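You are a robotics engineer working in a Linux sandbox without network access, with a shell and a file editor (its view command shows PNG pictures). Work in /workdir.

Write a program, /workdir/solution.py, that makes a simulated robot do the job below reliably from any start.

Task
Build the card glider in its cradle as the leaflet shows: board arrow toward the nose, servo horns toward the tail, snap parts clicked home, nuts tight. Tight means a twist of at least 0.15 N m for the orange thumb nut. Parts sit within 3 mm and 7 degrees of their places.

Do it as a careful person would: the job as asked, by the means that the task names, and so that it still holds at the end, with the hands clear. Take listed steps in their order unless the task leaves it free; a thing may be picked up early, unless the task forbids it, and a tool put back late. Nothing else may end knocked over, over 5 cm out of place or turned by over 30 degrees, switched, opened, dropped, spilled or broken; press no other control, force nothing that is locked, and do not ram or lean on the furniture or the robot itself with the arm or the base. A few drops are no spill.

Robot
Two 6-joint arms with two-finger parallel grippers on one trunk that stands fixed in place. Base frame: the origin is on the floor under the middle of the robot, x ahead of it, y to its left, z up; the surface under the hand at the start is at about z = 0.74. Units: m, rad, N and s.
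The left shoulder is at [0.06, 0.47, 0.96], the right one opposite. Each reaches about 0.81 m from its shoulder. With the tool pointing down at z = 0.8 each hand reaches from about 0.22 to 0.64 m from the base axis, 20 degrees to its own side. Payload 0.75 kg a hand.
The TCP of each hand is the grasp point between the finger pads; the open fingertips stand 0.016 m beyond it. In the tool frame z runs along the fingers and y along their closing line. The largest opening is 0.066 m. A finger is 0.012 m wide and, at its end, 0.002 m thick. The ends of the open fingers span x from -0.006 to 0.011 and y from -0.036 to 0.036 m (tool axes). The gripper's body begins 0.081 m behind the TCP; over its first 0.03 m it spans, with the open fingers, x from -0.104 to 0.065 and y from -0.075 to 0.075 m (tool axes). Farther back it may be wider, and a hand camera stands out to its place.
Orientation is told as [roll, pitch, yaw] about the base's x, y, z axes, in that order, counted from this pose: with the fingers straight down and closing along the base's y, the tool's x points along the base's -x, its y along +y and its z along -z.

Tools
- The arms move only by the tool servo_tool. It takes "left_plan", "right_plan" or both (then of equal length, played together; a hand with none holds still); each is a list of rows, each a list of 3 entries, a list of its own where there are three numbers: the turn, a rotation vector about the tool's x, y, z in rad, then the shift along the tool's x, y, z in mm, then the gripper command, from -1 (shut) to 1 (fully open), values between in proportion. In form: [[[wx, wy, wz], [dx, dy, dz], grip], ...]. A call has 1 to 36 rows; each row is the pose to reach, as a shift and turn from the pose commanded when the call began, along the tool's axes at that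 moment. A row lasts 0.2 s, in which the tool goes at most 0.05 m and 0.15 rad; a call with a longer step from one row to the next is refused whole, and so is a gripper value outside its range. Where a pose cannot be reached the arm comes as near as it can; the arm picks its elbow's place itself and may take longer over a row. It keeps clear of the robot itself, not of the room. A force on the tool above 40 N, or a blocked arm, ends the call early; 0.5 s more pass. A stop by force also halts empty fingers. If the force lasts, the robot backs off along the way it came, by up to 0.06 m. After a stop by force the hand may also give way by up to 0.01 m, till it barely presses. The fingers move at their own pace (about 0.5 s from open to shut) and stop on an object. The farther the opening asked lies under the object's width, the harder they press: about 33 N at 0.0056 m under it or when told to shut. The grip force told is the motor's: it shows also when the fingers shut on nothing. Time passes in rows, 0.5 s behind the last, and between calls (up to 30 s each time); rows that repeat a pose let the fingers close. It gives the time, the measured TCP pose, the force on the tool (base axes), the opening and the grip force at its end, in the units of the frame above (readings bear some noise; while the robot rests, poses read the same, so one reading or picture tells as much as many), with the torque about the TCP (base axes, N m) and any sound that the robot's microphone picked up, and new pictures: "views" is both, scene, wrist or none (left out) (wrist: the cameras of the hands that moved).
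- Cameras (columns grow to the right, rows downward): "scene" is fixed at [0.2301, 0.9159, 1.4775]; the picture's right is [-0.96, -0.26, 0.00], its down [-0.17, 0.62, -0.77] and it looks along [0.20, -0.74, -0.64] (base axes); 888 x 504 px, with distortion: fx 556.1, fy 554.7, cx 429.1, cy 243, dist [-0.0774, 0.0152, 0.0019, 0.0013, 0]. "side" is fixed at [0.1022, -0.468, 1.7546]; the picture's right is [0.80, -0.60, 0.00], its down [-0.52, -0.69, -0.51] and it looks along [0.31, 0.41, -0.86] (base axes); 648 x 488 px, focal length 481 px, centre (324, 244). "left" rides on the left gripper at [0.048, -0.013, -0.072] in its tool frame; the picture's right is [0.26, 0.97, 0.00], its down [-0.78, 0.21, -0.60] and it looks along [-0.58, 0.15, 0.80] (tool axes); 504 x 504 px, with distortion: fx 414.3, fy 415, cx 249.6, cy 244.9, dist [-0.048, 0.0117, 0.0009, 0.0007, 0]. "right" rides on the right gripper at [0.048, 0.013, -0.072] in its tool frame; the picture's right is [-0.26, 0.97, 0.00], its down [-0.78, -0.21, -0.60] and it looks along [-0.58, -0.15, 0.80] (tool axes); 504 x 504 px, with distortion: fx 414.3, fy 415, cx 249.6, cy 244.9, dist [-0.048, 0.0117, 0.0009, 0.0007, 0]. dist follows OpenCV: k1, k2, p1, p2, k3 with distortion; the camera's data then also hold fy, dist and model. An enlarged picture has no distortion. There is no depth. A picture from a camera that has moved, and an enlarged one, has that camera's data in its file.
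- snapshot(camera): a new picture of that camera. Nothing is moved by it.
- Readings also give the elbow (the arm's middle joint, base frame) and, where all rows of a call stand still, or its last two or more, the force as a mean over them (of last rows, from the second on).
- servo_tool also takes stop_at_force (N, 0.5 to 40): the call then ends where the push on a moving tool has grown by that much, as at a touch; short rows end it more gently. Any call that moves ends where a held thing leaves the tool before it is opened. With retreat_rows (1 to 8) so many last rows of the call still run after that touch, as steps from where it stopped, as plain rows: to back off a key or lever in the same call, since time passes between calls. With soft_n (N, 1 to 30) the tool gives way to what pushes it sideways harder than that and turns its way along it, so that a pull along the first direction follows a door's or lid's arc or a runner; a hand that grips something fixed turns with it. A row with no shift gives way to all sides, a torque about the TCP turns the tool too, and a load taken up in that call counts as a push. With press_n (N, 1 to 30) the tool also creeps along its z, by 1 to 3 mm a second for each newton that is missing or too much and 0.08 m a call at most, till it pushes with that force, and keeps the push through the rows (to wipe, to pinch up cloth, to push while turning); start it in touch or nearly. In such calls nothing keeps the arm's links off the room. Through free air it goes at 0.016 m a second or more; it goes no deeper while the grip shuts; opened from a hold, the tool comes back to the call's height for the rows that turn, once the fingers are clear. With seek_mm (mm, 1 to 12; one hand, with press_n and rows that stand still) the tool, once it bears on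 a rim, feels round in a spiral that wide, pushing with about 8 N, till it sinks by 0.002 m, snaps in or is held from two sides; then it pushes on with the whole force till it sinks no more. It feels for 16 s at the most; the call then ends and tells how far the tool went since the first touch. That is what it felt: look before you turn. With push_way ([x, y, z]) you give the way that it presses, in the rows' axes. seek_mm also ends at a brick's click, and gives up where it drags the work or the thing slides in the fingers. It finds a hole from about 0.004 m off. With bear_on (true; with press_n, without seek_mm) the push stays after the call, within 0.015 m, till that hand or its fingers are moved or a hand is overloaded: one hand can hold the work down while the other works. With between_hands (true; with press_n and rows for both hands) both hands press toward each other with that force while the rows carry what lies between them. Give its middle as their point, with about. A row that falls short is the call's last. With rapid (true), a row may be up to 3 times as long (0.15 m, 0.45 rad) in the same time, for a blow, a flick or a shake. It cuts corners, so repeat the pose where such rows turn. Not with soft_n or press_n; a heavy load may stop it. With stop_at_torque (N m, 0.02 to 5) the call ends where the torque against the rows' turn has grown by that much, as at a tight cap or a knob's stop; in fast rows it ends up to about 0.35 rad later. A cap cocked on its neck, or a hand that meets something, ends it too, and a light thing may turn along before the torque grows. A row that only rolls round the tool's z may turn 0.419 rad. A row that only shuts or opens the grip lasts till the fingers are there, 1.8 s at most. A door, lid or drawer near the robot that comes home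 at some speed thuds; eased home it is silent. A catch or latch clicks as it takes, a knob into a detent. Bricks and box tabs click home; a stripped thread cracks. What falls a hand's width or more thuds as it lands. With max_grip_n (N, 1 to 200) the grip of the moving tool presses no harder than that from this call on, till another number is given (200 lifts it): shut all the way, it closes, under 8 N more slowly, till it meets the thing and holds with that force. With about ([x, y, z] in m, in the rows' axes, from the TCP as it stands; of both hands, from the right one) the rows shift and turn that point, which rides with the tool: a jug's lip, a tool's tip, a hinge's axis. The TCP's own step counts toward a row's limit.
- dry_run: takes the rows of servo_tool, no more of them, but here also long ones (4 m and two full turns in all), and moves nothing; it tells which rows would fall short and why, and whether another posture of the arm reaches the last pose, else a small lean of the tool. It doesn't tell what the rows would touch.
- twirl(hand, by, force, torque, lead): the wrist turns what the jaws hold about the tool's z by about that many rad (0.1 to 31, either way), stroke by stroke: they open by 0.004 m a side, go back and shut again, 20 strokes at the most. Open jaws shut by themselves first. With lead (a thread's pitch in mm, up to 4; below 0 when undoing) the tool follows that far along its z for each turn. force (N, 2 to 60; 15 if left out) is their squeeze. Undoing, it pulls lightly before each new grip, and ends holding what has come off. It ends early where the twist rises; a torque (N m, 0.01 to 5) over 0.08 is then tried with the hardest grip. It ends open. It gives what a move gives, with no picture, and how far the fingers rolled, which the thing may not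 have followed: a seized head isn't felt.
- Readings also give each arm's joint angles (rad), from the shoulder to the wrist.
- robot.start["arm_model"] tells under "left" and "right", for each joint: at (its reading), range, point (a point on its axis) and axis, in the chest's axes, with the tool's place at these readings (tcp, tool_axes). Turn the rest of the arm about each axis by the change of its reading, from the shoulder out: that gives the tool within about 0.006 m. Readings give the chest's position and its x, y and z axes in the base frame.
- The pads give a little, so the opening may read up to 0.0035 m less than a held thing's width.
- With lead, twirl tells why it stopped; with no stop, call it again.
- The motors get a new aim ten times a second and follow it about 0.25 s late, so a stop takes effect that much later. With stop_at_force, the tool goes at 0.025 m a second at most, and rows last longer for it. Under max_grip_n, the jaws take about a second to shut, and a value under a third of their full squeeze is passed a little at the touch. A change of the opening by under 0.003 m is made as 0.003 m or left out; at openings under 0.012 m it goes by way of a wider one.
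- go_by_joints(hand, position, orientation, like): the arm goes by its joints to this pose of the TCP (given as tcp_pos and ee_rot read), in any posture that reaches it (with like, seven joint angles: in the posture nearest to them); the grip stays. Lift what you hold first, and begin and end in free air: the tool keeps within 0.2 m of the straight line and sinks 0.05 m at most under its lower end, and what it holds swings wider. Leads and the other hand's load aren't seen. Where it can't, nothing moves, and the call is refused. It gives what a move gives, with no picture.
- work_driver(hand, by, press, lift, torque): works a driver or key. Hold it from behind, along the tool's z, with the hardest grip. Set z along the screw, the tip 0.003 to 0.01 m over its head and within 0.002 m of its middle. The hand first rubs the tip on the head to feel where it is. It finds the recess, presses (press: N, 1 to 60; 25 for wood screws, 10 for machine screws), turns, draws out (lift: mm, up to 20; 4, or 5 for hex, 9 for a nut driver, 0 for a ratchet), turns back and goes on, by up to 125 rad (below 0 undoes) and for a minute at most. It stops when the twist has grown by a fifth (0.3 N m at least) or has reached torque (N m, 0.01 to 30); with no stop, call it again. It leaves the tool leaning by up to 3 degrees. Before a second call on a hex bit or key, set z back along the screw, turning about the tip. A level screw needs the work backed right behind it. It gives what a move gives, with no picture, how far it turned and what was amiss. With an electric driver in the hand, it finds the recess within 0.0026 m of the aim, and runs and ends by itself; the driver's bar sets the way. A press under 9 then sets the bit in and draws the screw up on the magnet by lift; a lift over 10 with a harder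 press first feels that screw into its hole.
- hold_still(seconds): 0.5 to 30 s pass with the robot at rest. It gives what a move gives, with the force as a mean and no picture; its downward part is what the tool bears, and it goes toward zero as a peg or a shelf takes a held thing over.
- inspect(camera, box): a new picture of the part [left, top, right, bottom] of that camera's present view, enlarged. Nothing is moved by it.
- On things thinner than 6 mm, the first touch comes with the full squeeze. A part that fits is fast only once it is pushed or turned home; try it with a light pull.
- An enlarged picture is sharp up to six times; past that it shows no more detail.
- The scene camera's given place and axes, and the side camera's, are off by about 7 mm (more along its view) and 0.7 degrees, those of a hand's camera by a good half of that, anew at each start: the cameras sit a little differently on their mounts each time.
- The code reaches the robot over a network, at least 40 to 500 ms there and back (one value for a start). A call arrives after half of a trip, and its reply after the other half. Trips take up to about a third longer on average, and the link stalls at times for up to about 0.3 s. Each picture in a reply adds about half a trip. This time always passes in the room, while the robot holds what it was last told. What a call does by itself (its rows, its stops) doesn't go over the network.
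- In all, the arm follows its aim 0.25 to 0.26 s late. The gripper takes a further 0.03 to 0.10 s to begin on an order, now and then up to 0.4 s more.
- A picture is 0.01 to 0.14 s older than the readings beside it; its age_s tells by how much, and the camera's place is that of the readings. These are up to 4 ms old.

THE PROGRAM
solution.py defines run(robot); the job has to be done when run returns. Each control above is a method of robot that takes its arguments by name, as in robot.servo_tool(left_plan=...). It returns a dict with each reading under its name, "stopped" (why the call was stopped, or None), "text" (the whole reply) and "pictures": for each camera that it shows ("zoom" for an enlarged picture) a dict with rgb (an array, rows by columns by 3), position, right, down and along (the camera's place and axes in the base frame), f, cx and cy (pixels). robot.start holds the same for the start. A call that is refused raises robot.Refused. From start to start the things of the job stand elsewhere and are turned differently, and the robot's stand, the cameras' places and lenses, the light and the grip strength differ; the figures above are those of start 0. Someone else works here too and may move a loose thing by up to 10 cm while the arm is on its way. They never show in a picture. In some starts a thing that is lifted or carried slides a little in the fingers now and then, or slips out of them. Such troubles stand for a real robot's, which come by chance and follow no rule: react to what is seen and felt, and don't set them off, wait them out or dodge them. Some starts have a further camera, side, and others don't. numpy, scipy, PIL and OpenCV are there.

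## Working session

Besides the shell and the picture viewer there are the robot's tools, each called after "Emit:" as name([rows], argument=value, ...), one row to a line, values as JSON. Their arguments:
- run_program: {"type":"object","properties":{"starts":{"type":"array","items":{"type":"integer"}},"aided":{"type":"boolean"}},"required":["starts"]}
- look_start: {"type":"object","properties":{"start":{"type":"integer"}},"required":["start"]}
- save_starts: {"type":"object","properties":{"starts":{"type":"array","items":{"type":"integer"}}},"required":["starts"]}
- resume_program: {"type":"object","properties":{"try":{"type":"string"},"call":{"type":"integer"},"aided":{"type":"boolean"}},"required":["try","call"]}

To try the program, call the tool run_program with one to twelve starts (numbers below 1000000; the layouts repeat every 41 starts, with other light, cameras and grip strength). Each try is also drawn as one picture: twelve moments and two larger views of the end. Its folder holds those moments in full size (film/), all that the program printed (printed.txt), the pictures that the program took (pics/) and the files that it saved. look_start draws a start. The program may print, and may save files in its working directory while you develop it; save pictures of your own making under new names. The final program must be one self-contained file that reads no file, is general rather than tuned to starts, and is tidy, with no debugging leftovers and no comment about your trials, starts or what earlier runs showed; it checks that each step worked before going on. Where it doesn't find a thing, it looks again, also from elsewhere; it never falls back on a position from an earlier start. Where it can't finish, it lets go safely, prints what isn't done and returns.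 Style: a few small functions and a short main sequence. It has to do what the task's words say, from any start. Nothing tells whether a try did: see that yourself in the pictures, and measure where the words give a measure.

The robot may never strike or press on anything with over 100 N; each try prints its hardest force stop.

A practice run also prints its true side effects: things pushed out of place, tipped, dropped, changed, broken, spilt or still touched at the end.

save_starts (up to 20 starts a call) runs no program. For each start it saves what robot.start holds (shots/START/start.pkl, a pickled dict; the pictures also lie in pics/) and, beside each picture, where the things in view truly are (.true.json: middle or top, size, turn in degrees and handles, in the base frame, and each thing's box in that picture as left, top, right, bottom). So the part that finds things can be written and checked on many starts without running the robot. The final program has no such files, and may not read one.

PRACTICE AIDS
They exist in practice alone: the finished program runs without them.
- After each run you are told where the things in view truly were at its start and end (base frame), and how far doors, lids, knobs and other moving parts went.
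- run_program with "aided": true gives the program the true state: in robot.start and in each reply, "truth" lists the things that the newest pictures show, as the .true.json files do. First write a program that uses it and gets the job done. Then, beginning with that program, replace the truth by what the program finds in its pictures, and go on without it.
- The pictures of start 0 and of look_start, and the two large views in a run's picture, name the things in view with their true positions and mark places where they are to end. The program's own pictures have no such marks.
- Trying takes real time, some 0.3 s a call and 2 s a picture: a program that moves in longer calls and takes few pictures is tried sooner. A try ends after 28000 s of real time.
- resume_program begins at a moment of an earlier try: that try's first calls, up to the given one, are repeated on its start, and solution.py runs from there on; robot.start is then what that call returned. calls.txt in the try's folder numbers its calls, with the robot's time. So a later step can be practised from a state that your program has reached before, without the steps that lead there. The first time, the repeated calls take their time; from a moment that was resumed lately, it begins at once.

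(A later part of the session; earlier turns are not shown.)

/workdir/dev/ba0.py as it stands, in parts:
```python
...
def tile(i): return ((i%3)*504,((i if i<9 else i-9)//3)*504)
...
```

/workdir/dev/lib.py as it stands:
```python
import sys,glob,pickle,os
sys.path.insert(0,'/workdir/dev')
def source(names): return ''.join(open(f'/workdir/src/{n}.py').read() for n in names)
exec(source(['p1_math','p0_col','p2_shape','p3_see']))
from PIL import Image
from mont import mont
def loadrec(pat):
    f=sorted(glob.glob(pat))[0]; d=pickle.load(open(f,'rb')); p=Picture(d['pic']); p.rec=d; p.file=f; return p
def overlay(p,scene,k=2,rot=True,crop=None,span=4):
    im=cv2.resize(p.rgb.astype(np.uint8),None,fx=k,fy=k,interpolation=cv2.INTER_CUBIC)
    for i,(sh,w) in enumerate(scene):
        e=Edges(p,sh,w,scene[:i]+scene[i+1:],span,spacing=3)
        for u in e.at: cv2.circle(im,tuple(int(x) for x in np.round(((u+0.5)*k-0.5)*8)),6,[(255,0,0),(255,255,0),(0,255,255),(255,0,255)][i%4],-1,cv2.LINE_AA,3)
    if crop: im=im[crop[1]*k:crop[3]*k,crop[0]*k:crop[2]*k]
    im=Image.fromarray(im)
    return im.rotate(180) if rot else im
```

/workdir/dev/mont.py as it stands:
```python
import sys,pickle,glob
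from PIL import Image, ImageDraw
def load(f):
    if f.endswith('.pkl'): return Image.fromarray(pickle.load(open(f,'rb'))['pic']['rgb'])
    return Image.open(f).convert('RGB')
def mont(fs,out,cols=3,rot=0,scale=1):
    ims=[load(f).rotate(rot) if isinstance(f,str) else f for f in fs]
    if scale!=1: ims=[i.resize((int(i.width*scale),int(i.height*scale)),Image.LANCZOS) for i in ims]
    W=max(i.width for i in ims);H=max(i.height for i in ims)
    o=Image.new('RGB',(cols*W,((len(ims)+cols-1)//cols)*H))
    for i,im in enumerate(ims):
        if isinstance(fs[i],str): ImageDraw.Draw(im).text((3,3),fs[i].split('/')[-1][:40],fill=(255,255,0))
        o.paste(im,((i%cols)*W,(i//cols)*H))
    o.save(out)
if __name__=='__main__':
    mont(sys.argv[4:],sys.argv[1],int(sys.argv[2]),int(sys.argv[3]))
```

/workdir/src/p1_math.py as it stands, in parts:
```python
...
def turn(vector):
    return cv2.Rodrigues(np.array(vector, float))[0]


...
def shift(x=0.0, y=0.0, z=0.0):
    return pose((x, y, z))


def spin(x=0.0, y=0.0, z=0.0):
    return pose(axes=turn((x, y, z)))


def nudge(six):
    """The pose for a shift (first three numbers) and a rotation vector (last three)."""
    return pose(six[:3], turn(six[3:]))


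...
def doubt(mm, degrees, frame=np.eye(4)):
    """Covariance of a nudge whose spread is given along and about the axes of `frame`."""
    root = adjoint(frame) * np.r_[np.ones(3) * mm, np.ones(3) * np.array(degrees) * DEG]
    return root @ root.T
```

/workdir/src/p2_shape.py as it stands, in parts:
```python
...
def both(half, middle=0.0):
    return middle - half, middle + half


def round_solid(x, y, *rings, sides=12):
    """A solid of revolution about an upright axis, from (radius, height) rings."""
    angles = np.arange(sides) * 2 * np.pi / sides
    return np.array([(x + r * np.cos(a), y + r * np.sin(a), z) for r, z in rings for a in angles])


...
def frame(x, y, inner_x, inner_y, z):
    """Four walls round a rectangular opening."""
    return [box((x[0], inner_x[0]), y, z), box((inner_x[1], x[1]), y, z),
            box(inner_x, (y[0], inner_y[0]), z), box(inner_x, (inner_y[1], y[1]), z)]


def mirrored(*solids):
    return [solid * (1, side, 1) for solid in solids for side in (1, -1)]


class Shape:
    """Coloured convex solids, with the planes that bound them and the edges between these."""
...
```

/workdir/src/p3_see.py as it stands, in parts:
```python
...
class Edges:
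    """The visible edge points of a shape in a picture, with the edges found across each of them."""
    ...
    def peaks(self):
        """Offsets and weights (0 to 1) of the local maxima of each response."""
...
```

```bash
cd /workdir; cat >> src/p3_see.py <<'E'
def best_nudge(slopes, offset, weight, middle, spread, span):
    """The nudge that lays most edge points on found edges, with its score and information matrix."""
    stiffness = inv(spread)
    guesses = np.zeros((1, 6))
    if span > 6:
        drawn = np.random.default_rng(0).normal(size=(1500, 6)) @ np.linalg.cholesky(spread).T + middle
        lags = np.arange(-span, span + 1)
        table = (weight[..., None] * np.exp(-0.5 * ((offset[..., None] - lags) / (span / 7)) ** 2)).max(1)
        index = np.clip(np.rint(drawn @ slopes.T).astype(int) + span, 0, 2 * span)
        guesses = np.vstack([guesses, drawn[np.argsort(-table[np.arange(len(table)), index].sum(1))[:24]]])
    for width in np.geomspace(max(span / 6, 1.0), 0.7, 7):
        moved = guesses @ slopes.T
        pull = weight * np.exp(-0.5 * ((offset - moved[..., None]) / width) ** 2)
        aim = offset[np.arange(len(offset)), pull.argmax(2)]
        pull = pull.max(2)
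        weighted = slopes.T * pull[:, None] / (1.5 * width) ** 2
        information = weighted @ slopes
        guesses = np.linalg.solve(information + stiffness,
                                  weighted @ aim[..., None] + (stiffness @ middle)[:, None])[..., 0]
    away = guesses - middle
    best = np.argmax(pull.sum(1) - ((away @ stiffness) * away).sum(1))
    return guesses[best], pull[best].mean(), information[best]


class Fit:
    """The pose of a shape that agrees best with the edges in some pictures, near a guess."""

    def __init__(self, views, shape, guess, spread, spans=(20, 8, 4)):
        self.where, self.score, self.count, self.spread = guess, 0.0, 0, spread
        for span in spans:
            found = [Edges(picture, shape, self.where, others, span) for picture, others in views]
            self.count = sum(len(edges.at) for edges in found)
            if self.count < 12:
                self.score = 0.0
                return
            offset, weight = map(np.vstack, zip(*(edges.peaks() for edges in found)))
            step, self.score, information = best_nudge(
                np.vstack([edges.slopes for edges in found]), offset, weight, gap(self.where, guess), spread, span)
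            self.where, self.spread = self.where @ nudge(step), inv(information + inv(spread))


E
cat > dev/geo.py <<'E'
from lib import *
class NS(dict):
    __getattr__=dict.__getitem__
FUS=NS(L=85,W=42,t=2.5,H=51,F=24,B=20,bx0=29.6,bx1=66.6,by=33.3,ft=3,bz=29.4,rx0=-67.3,rx1=-40.3,ry=20.3,lc=-4.3,lx=16,ly0=18.6,ly1=26.5,lz=31,
 sx0=-12.5,sx1=47.5,sy=72,sz=41,sz0=31,px0=-63.5,px1=-26.3,py=68,pz=49,pz0=26.5,ix0=-59.5,ix1=-31,iy0=49.5,iy1=63.3,stx=32.6,sty=58.4,stz=63.5,pnx=-0.7,pnz=55.5,pr=3,sr=3,
 tx=-114,ty=14,tz=26.5,tz0=19,gx0=-107,gx1=-94,gy=7,gz=40.7,nx=114,ny=14,nz=26.5,hx0=94,hx1=107,hy=7,hz=40.7,ly=23,lr=2.5,lpz=37,gc=1.5,
 cx0=-280,cx1=125,cy=55,cz=10,wx0=-2,wx1=33,wy=150,wz=10,ky0=128,ky1=146,kz=41,kx0=-2,kx1=33,ox0=-255,ox1=-230,oy=15,oz=26)
def fus(p):
    peg=lambda x0,x1,y,z0,z1: np.vstack([box((x0,x1),both(y),(z0,z1-p.gc)),box((x0+p.gc,x1-p.gc),both(y-p.gc),(z1,))])
    return dict(white=[*frame(both(p.L),both(p.W),both(p.L-p.t),both(p.W-p.t),(p.B,p.H)),box(both(p.L),both(p.W),(p.B,p.F)),
      *frame((p.bx0,p.bx1),both(p.by),(p.bx0+p.ft,p.bx1-p.ft),both(p.by-p.ft),(p.F,p.bz)),
      *frame((p.rx0,p.rx1),both(p.ry),(p.rx0+p.ft,p.rx1-p.ft),both(p.ry-p.ft),(p.F,p.bz)),
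      box((p.tx,-p.L),both(p.ty),(p.tz0,p.tz)),box((p.L,p.nx),both(p.ny),(p.tz0,p.nz)),peg(p.gx0,p.gx1,p.gy,p.tz,p.gz),peg(p.hx0,p.hx1,p.hy,p.nz,p.hz),
      *mirrored(box(both(p.lx,p.lc),(p.ly0,p.ly1),(p.F,p.lz)),box((p.sx0,p.sx1),(p.W,p.sy),(p.sz0,p.sz)),
        *frame((p.px0,p.px1),(p.W,p.py),(p.ix0,p.ix1),(p.iy0,p.iy1),(p.pz0,p.pz)),box((p.px0,p.px1),(p.W,p.py),(p.pz0,p.pz0+3)),
        round_solid(p.pnx,p.sty,(p.pr,p.sz),(p.pr,p.pnz-3),(p.pr/2,p.pnz)),round_solid(p.lc,p.ly,(p.lr,p.lz),(p.lr,p.lpz-2),(p.lr/2,p.lpz)))],
      steel=mirrored(round_solid(p.stx,p.sty,(p.sr,p.sz),(p.sr,p.stz-1.5),(p.sr-1,p.stz))),
      wood=[box((p.cx0,p.cx1),both(p.cy),(0,p.cz)),box((p.wx0,p.wx1),both(p.wy),(0,p.wz)),*mirrored(box((p.kx0,p.kx1),(p.ky0,p.ky1),(p.wz,p.kz))),box((p.ox0,p.ox1),both(p.oy),(p.cz,p.oz))])
def bundle(build,P,pics,wheres,fixed=(),iters=6,sig=2.0,span=5,groups=None,extra=None,verbose=True):
    """wheres: object pose per picture group (updated in place); fits dims P"""
    keys=[k for k in P if k not in fixed]; P0=np.array([P[k] for k in keys],float)
    groups=groups or list(range(len(pics))); G=max(groups)+1
    for it in range(iters):
        S=Shape(**build(P)); cor=lambda q: np.vstack([s for g in build(q).values() for s in g])
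        dC=np.stack([(cor(NS({**P,k:P[k]+1e-3}))-S.corners)/1e-3 for k in keys],-1)
        Js=[];off=[];wt=[]
        for p,g in zip(pics,groups):
            w=wheres[g]; e=Edges(p,S,w,extra(p,w) if extra else [],span*(2 if p.focal[0]>700 else 1),spacing=4)
            if len(e.at)<5: continue
            d=dC[S.edges[e.edge,0]]*(1-e.fraction[:,None,None])+dC[S.edges[e.edge,1]]*e.fraction[:,None,None]
            J=np.zeros((len(e.at),len(keys)+6*G)); J[:,:len(keys)]=np.einsum('ni,nik->nk',e.slopes[:,:3],d); J[:,len(keys)+6*g:len(keys)+6*g+6]=e.slopes
            o,ww=e.peaks(); Js.append(J);off.append(o);wt.append(ww)
        J=np.vstack(Js);o=np.vstack(off);w=np.vstack(wt); x=np.zeros(J.shape[1])
        prior=np.r_[np.full(len(keys),1/sig**2),np.tile([.01,.01,.01,100,100,100],G)]; mean=np.r_[P0-np.array([P[k] for k in keys]),np.zeros(6*G)]
        for width in np.geomspace(max(1,span*0.8*(1-it/max(1,iters-2))),0.8,8):
            pull=w*np.exp(-.5*((o-(J@x)[:,None])/width)**2); aim=o[np.arange(len(o)),pull.argmax(1)]; pull=pull.max(1)
            A=(J.T*pull)@J+np.diag(prior); x=np.linalg.solve(A,J.T@(pull*aim)+prior*mean)
        for k,dx in zip(keys,x): P[k]+=dx
        for g in range(G): wheres[g]=wheres[g]@nudge(x[len(keys)+6*g:][:6])
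    sd=np.sqrt(np.diag(inv(A)))
    if verbose: print('score',round(pull.mean(),3),len(pull),','.join(f'{k}={P[k]:.2f}'+('?' if s>0.35 else '') for k,s in zip(keys,sd)))
    return P
E
cat > dev/g1.py <<'E'
from geo import *
import time
pics=[loadrec('/workdir/runs/005_start0/rec%03d*'%i) for i in range(21)]
S=Shape(**fus(FUS)); F0=shift(460,58,740)@spin(z=-np.pi/2-0.015); wh=[]
for g in range(7):
    t=time.time(); f=Fit([(pics[3*g],[])],S,F0,doubt(5,1.5),(24,12,6,4)); print(g,f.score,f.count,np.round(gap(F0,f.where)*[1,1,1,57,57,57],1),time.time()-t); wh.append(f.where)
mont([overlay(pics[3*g],[(S,wh[g])]) for g in (0,1,3,4)],'/workdir/tmp/a.png',2)
pickle.dump(wh,open('/workdir/tmp/wh.pkl','wb'))
E
cd dev; python3 g1.py
```

```text
0 0.4756759190251456 1643 [ 4.2 -3.8  1.6 -0.5 -1.  -0.3] 0.5086491107940674
1 0.4587599254983298 2067 [ 0.3 -2.8  3.7 -0.2 -0.4 -0.4] 0.5399370193481445
2 0.5081948210159231 2047 [-1.9  1.2  4.1  1.  -0.2 -0.3] 0.5458965301513672
3 0.4823122441995526 1750 [ 1.6  5.5  3.   1.3 -0.2 -0.9] 0.40254807472229004
4 0.4574155394099786 2016 [-3.1 -2.   5.1  0.5  0.   0.2] 0.46296072006225586
5 0.4735092608977217 1371 [ 1.1 -7.7 -1.8 -1.3 -0.  -0.4] 0.33967065811157227
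6 0.46863662429781133 2020 [-6.3  5.3  2.6  1.6  0.4  0.7] 0.5165543556213379
```

View /workdir/tmp/a.png

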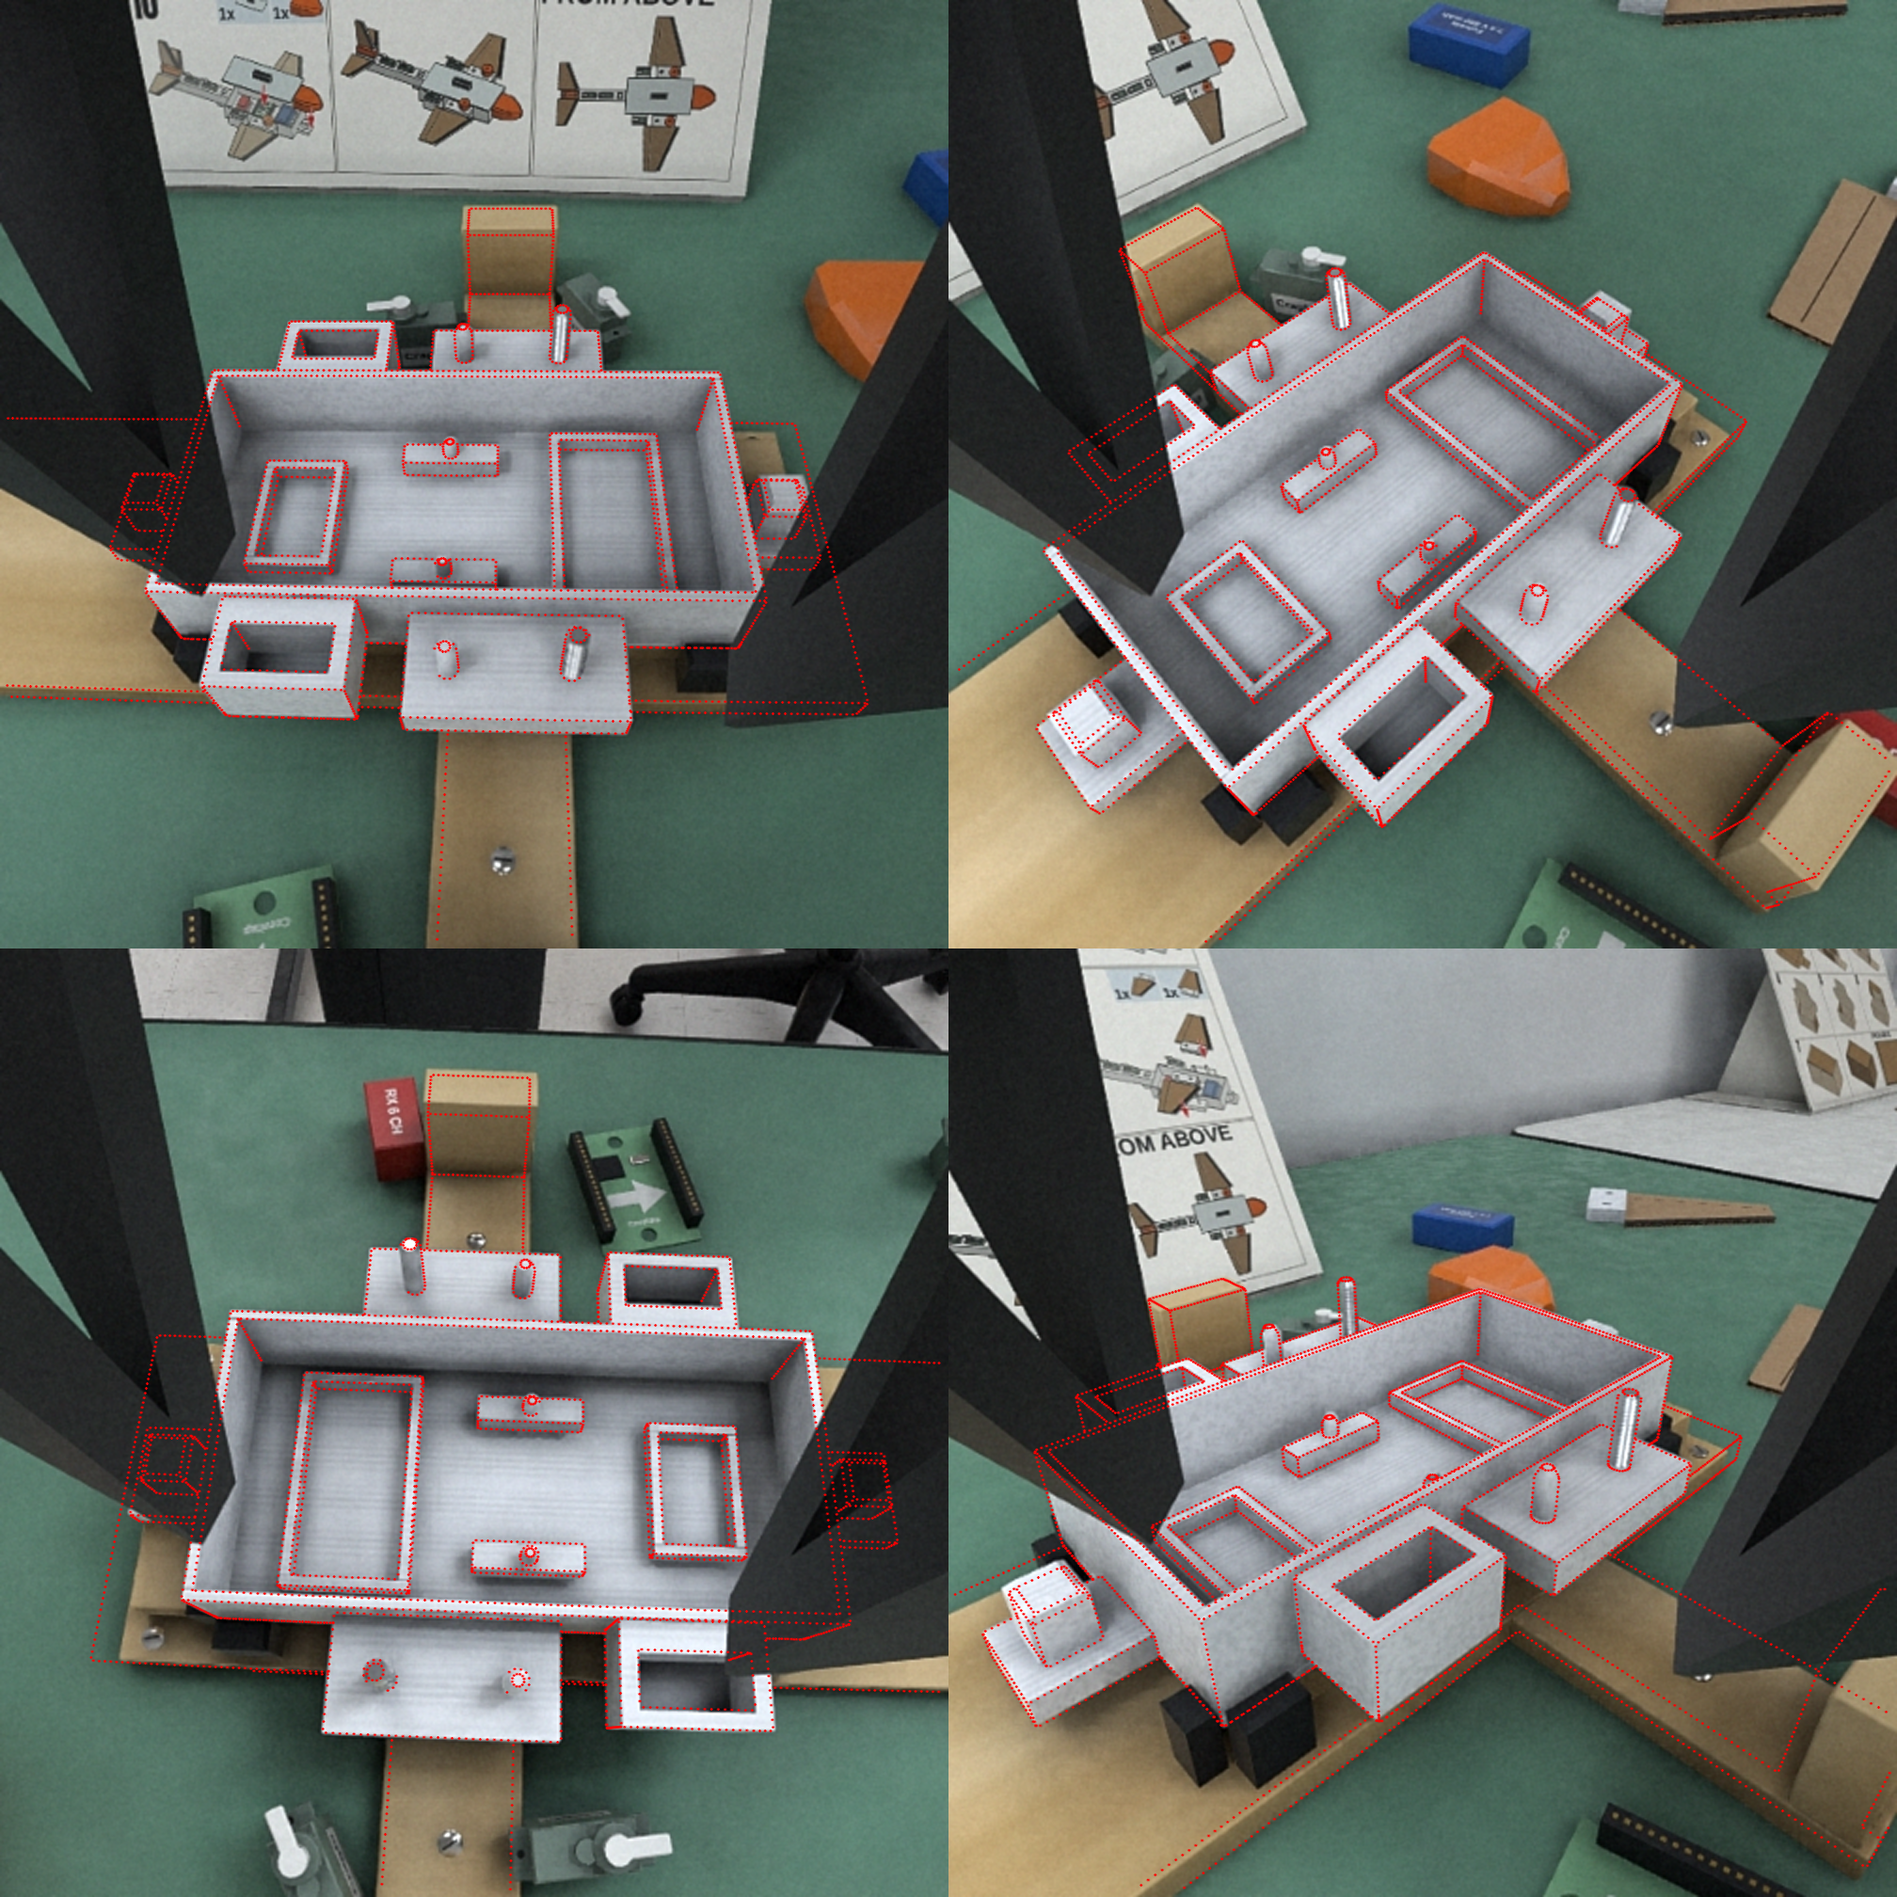

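```bash
cd /workdir; cat > src/p4_kin.py <<'E'
# ---------------------------------------------------------------- arm geometry

UPPER_ARM, FOREARM, HAND, ELBOW_OFFSET = 305.9, 300.0, 199.7, 0.1974
DOWN = spin(y=np.pi)
JOINT_LOW = np.array([-3.0, -1.75, 0.3, -3.0, -1.8, -3.0])
JOINT_HIGH = np.array([3.0, 1.2, 2.9, 3.0, 2.15, 3.0])


def forward(shoulder, joints):
    heading, lift, elbow, twist, pitch, roll = joints
    return (pose(shoulder) @ spin(z=heading) @ spin(y=lift + ELBOW_OFFSET) @ shift(z=UPPER_ARM)
            @ spin(y=elbow - ELBOW_OFFSET) @ spin(z=twist) @ shift(z=FOREARM) @ spin(y=pitch)
            @ spin(z=roll) @ shift(z=HAND))


def inverse(shoulder, tool):
    """Joint angles (elbow up, wrist bent down) that give a tool pose; a far pose leaves the elbow straight."""
    wrist = tool[:3, 3] - HAND * tool[:3, 2] - shoulder
    heading = np.arctan2(wrist[1], wrist[0])
    bend = np.arccos(np.clip((wrist @ wrist - UPPER_ARM ** 2 - FOREARM ** 2) / (2 * UPPER_ARM * FOREARM), -1, 1))
    lean = (np.arctan2(norm(wrist[:2]), wrist[2])
            - np.arctan2(FOREARM * np.sin(bend), UPPER_ARM + FOREARM * np.cos(bend)))
    rest = turn((0, -lean - bend, 0)) @ turn((0, 0, -heading)) @ tool[:3, :3]
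    return np.array([heading, lean - ELBOW_OFFSET, bend + ELBOW_OFFSET, np.arctan2(rest[1, 2], rest[0, 2]),
                     np.arccos(np.clip(rest[2, 2], -1, 1)), np.arctan2(rest[2, 1], -rest[2, 0])])


E
cat > dev/drv.py <<'E'
from lib import *
exec(source(['p4_kin']))
import time
SH={'left':np.array([60,470,960.]),'right':np.array([60,-470,960.])}
CAM={'left':pose([48,-13,-72],Rotation.from_matrix(np.array([[0.26,0.97,0],[-0.78,0.21,-0.60],[-0.58,0.15,0.80]]).T).as_matrix()),
     'right':pose([48,13,-72],Rotation.from_matrix(np.array([[-0.26,0.97,0],[-0.78,-0.21,-0.60],[-0.58,-0.15,0.80]]).T).as_matrix())}
def readpose(r,h): return pose(1000*np.array(r[h+'_tcp_pos']),Rotation.from_euler('xyz',r[h+'_ee_rot']).as_matrix())@DOWN
def readq(r,h):
    q=np.array(r[h+'_joint angles']); s=1 if h=='left' else -1
    return np.array([-s*q[0],q[1],q[3],-s*q[4],q[5],-s*q[6]])
def ok(h,P):
    q=inverse(SH[h],P); return (q>JOINT_LOW).all() and (q<JOINT_HIGH).all()
def lookpose(h,target,dist,az,el,roll=0):
    az*=DEG; el*=DEG
    a=np.array([np.cos(el)*np.cos(az),np.cos(el)*np.sin(az),-np.sin(el)])
    r=np.array([-np.sin(az),np.cos(az),0]); d=np.cross(a,r)
    return pose(np.array(target)-dist*a,np.array([r,d,a]).T@turn([0,0,roll]))@inv(CAM[h])
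class Dev:
    def __init__(s,robot):
        s.r=robot; s.last=robot.start; s.cmd={h:s.pose(h) for h in SH}; s.grip={'left':1,'right':1}; s.n=0
    def pose(s,h): return readpose(s.last,h)
    def play(s,h,poses,grip=None,views='none',**kw):
        if grip is not None: s.grip[h]=grip
        for i in range(0,len(poses),36):
            rows=[gap(s.cmd[h],P) for P in poses[i:i+36]]
            s.last=s.r.servo_tool(**{h+'_plan':[[g[3:].tolist(),g[:3].tolist(),float(s.grip[h])] for g in rows]},views=views,**kw)
            s.cmd[h]=poses[i:i+36][-1]
            if s.last['stopped'] or 'out of reach' in s.last['text']: print('STOP',s.last['stopped'],[l for l in s.last['text'].split('\n') if 'reach' in l]); s.cmd[h]=s.pose(h); break
        return s.last
    def line(s,h,goal,step=30,ang=0.12,hold=2,**kw):
        g=gap(s.cmd[h],goal); n=int(max(1,np.ceil(norm(g[:3])/step),np.ceil(norm(g[3:])/ang)))
        return s.play(h,[s.cmd[h]@nudge(g*min(1,(i+1)/n)) for i in range(n+hold)],**kw)
    def swing(s,h,goal,hold=2,up=40,**kw):
        a,b=inverse(SH[h],s.cmd[h]),inverse(SH[h],goal); n=2
        while True:
            ps=[shift(z=up*np.sin(np.pi*t))@forward(SH[h],a+(b-a)*t) for t in np.linspace(0,1,n+1)]
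            gs=np.array([gap(p,q) for p,q in zip(ps,ps[1:])])
            if norm(gs[:,:3],axis=1).max()<40 and norm(gs[:,3:],axis=1).max()<0.14: break
            n+=1
        for i in range(1,len(ps),18): r=s.play(h,ps[i:i+18]+([goal]*hold if i+18>=len(ps) else []),**kw)
        return r
    def save(s,tag,r,cam):
        p=r['pictures'][cam]
        d={'tag':tag,'pic':p,'read':{k:v for k,v in s.last.items() if k not in('pictures','arm_model')},'truth':r.get('truth'),'cmd':{k:v.copy() for k,v in s.cmd.items()}}
        pickle.dump(d,open(f'rec{s.n:03d}_{tag}.pkl','wb')); s.n+=1
        return p
    def snap(s,cam,tag=''): return s.save(cam+'_'+tag,s.r.snapshot(camera=cam),cam)
    def zoom(s,cam,box,tag=''): return s.save(cam+'Z_'+tag,s.r.inspect(camera=cam,box=[int(b) for b in box]),'zoom')
if __name__=='__main__':
    for f in sorted(glob.glob('/workdir/runs/005_start0/rec*left_*')):
        r=pickle.load(open(f,'rb'))['read']
        for h in SH: print(np.round(gap(forward(SH[h],readq(r,h)),readpose(r,h)),3),np.round(inverse(SH[h],readpose(r,h))-readq(r,h),3))
E
cd dev; python3 drv.py; cd ..
cat > solution.py <<'E'
import sys; sys.path.insert(0,'/workdir/dev')
from drv import *
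def run(robot):
    d=Dev(robot)
    tr=robot.start['truth']
    d.swing('right',pose([300,-350,1050])@DOWN)
    def shoot(h,name,c,views,halves):
        if isinstance(c,int): c=1000*np.array([t for t in tr if name in t['name']][c]['centre'])
        for az,el,dist in views:
            P=lookpose(h,c,dist,az,el)
            if not ok(h,P): print('skip',name,az,el); continue
            r=d.swing(h,P)
            for half in halves:
                if half>200: d.snap(h,f"{name}{az}_{el}")
                else: d.zoom(h,[250-half,245-half,250+half,245+half],f"{name}{az}_{el}")
    shoot('left','boom',0,[(0,80,270),(0,45,250),(-90,50,260),(-90,80,260),(-45,35,260),(60,45,260),(135,50,260)],[150])
    shoot('left','tailplane',0,[(0,85,250),(0,50,240),(78,45,240),(-102,35,260)],[150])
    shoot('left','fin',0,[(0,85,240),(-45,45,240),(45,45,240),(135,45,240),(-135,45,240),(45,30,260)],[90])
    shoot('left','hatch',0,[(0,60,270),(-22,40,270),(68,50,270),(-60,45,270),(20,28,290)],[160])
    shoot('left','cradle',[455,250,760],[(0,55,300),(-90,40,300),(-45,40,300),(180,60,300)],[252])
    d.swing('left',pose([300,350,1050])@DOWN)
    shoot('right','cradle',[455,0,770],[(90,55,260),(45,45,260),(90,30,280),(0,40,260),(135,45,260)],[252,100])
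E
```

```text
[ 0.218  0.271 -0.806  0.001 -0.001 -0.001] [ 0.    -0.003  0.003  0.    -0.001 -0.001]
[ 0.591 -0.052  0.5    0.     0.001 -0.   ] [ 0.001 -0.001  0.003 -0.    -0.001  0.   ]
[ 0.159 -0.399 -0.873 -0.    -0.001  0.001] [-0.001 -0.002  0.001  0.     0.     0.   ]
[ 0.247  0.115  0.001 -0.001 -0.001 -0.   ] [ 0.    -0.001  0.001  0.001 -0.001 -0.   ]
[-0.209 -0.461 -0.239  0.    -0.001 -0.   ] [-0.    -0.001  0.002 -0.001 -0.    -0.   ]
[ 0.546 -0.085  0.    -0.001 -0.001 -0.   ] [ 0.    -0.003  0.002  0.001 -0.001 -0.001]
[-0.099  0.006 -1.213 -0.     0.    -0.002] [-0.001 -0.003  0.002  0.     0.    -0.002]
[ 0.391 -0.015  0.24  -0.001 -0.    -0.   ] [ 0.    -0.001  0.002  0.001 -0.001 -0.001]
[ 0.25  -0.392 -0.187  0.    -0.     0.001] [-0.001 -0.001  0.002  0.001 -0.001 -0.   ]
[ 0.61  -0.079  0.509  0.001  0.002  0.002] [ 0.001 -0.001  0.002  0.     0.     0.002]
[-0.266  0.644 -0.279 -0.    -0.001 -0.001] [ 0.001 -0.002  0.002  0.001 -0.001 -0.001]
[ 0.81  -0.178  0.408  0.001  0.002  0.002] [ 0.001 -0.001  0.003  0.     0.001  0.002]
[-0.448 -0.196 -0.798 -0.    -0.002 -0.001] [ 0.001 -0.002  0.001 -0.003  0.002  0.001]
[-0.008 -0.27  -0.09   0.001 -0.003  0.001] [ 0.    -0.002  0.001 -0.002 -0.002  0.002]
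```

Emit:
run_program(starts=[1], aided=true)

```text
start 1: the program ran to its end; ended at 136 s after 70 calls; force stops 0; side effects: none; picture: runs/007_start1/film.png
truly, at the start (base frame, m): glider battery middle [0.281, -0.335, 0.751], turned 130.0 degrees; glider receiver middle [0.516, 0.069, 0.75], turned 1.0 degrees; card tailplane middle [0.378, 0.404, 0.745], turned -8.0 degrees; glider servo middle [0.432, 0.282, 0.757], turned 174.0 degrees; glider servo middle [0.302, 0.037, 0.757], turned 48.0 degrees; glider servo middle [0.295, -0.061, 0.757], turned -40.0 degrees; glider servo middle [0.305, 0.13, 0.757], turned 76.0 degrees; left card wing middle [0.477, -0.237, 0.745], turned -78.0 degrees; right card wing middle [0.271, -0.215, 0.745], turned 119.0 degrees; glider control board middle [0.636, 0.34, 0.745], turned -166.0 degrees; glider tail boom middle [0.482, 0.438, 0.762], turned -96.0 degrees; card tail fin middle [0.271, 0.31, 0.746], turned 25.0 degrees; glider nose middle [0.486, -0.4, 0.752], turned 133.0 degrees; clear glider hatch middle [0.592, 0.536, 0.751], turned -112.0 degrees; orange thumb nut middle [0.508, -0.095, 0.749], turned 176.0 degrees; orange thumb nut middle [0.621, -0.292, 0.749], turned -71.0 degrees
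truly, at the end (base frame, m): glider battery middle [0.281, -0.335, 0.751], turned 130.0 degrees; glider receiver middle [0.516, 0.069, 0.75], turned 1.0 degrees; card tailplane middle [0.378, 0.404, 0.745], turned -8.0 degrees; glider servo middle [0.432, 0.282, 0.757], turned 174.0 degrees; glider servo middle [0.302, 0.037, 0.757], turned 48.0 degrees; glider servo middle [0.295, -0.061, 0.757], turned -40.0 degrees; glider servo middle [0.305, 0.13, 0.757], turned 76.0 degrees; left card wing middle [0.477, -0.237, 0.745], turned -78.0 degrees; right card wing middle [0.271, -0.215, 0.745], turned 119.0 degrees; glider control board middle [0.636, 0.34, 0.745], turned -166.0 degrees; glider tail boom middle [0.482, 0.438, 0.762], turned -96.0 degrees; card tail fin middle [0.271, 0.31, 0.746], turned 25.0 degrees; glider nose middle [0.486, -0.4, 0.752], turned 133.0 degrees; clear glider hatch middle [0.592, 0.536, 0.751], turned -112.0 degrees; orange thumb nut middle [0.508, -0.095, 0.749], turned 176.0 degrees; orange thumb nut middle [0.621, -0.292, 0.749], turned -71.0 degrees
STOP None ["left hand out of reach, approached as far as the arm can: row 8 (row 8: the arm would meet the robot's body; short by 0.004 m and 0.017 rad)"]
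STOP None ["left hand out of reach, approached as far as the arm can: row 5 (row 5: the arm would meet the robot's body; short by 0.009 m and 0.105 rad)"]
skip cradle 135 45
```

```bash
cd /workdir; python3 - <<'E'
import sys,glob; sys.path.insert(0,'dev')
from mont import mont
fs=sorted(glob.glob('runs/007_start1/rec*.pkl'))
mont(fs[:12],'tmp/a.png',4,180); mont(fs[12:24],'tmp/b.png',4,180); mont(fs[24:],'tmp/c.png',4,180)
E
```

```text
(no output)
```

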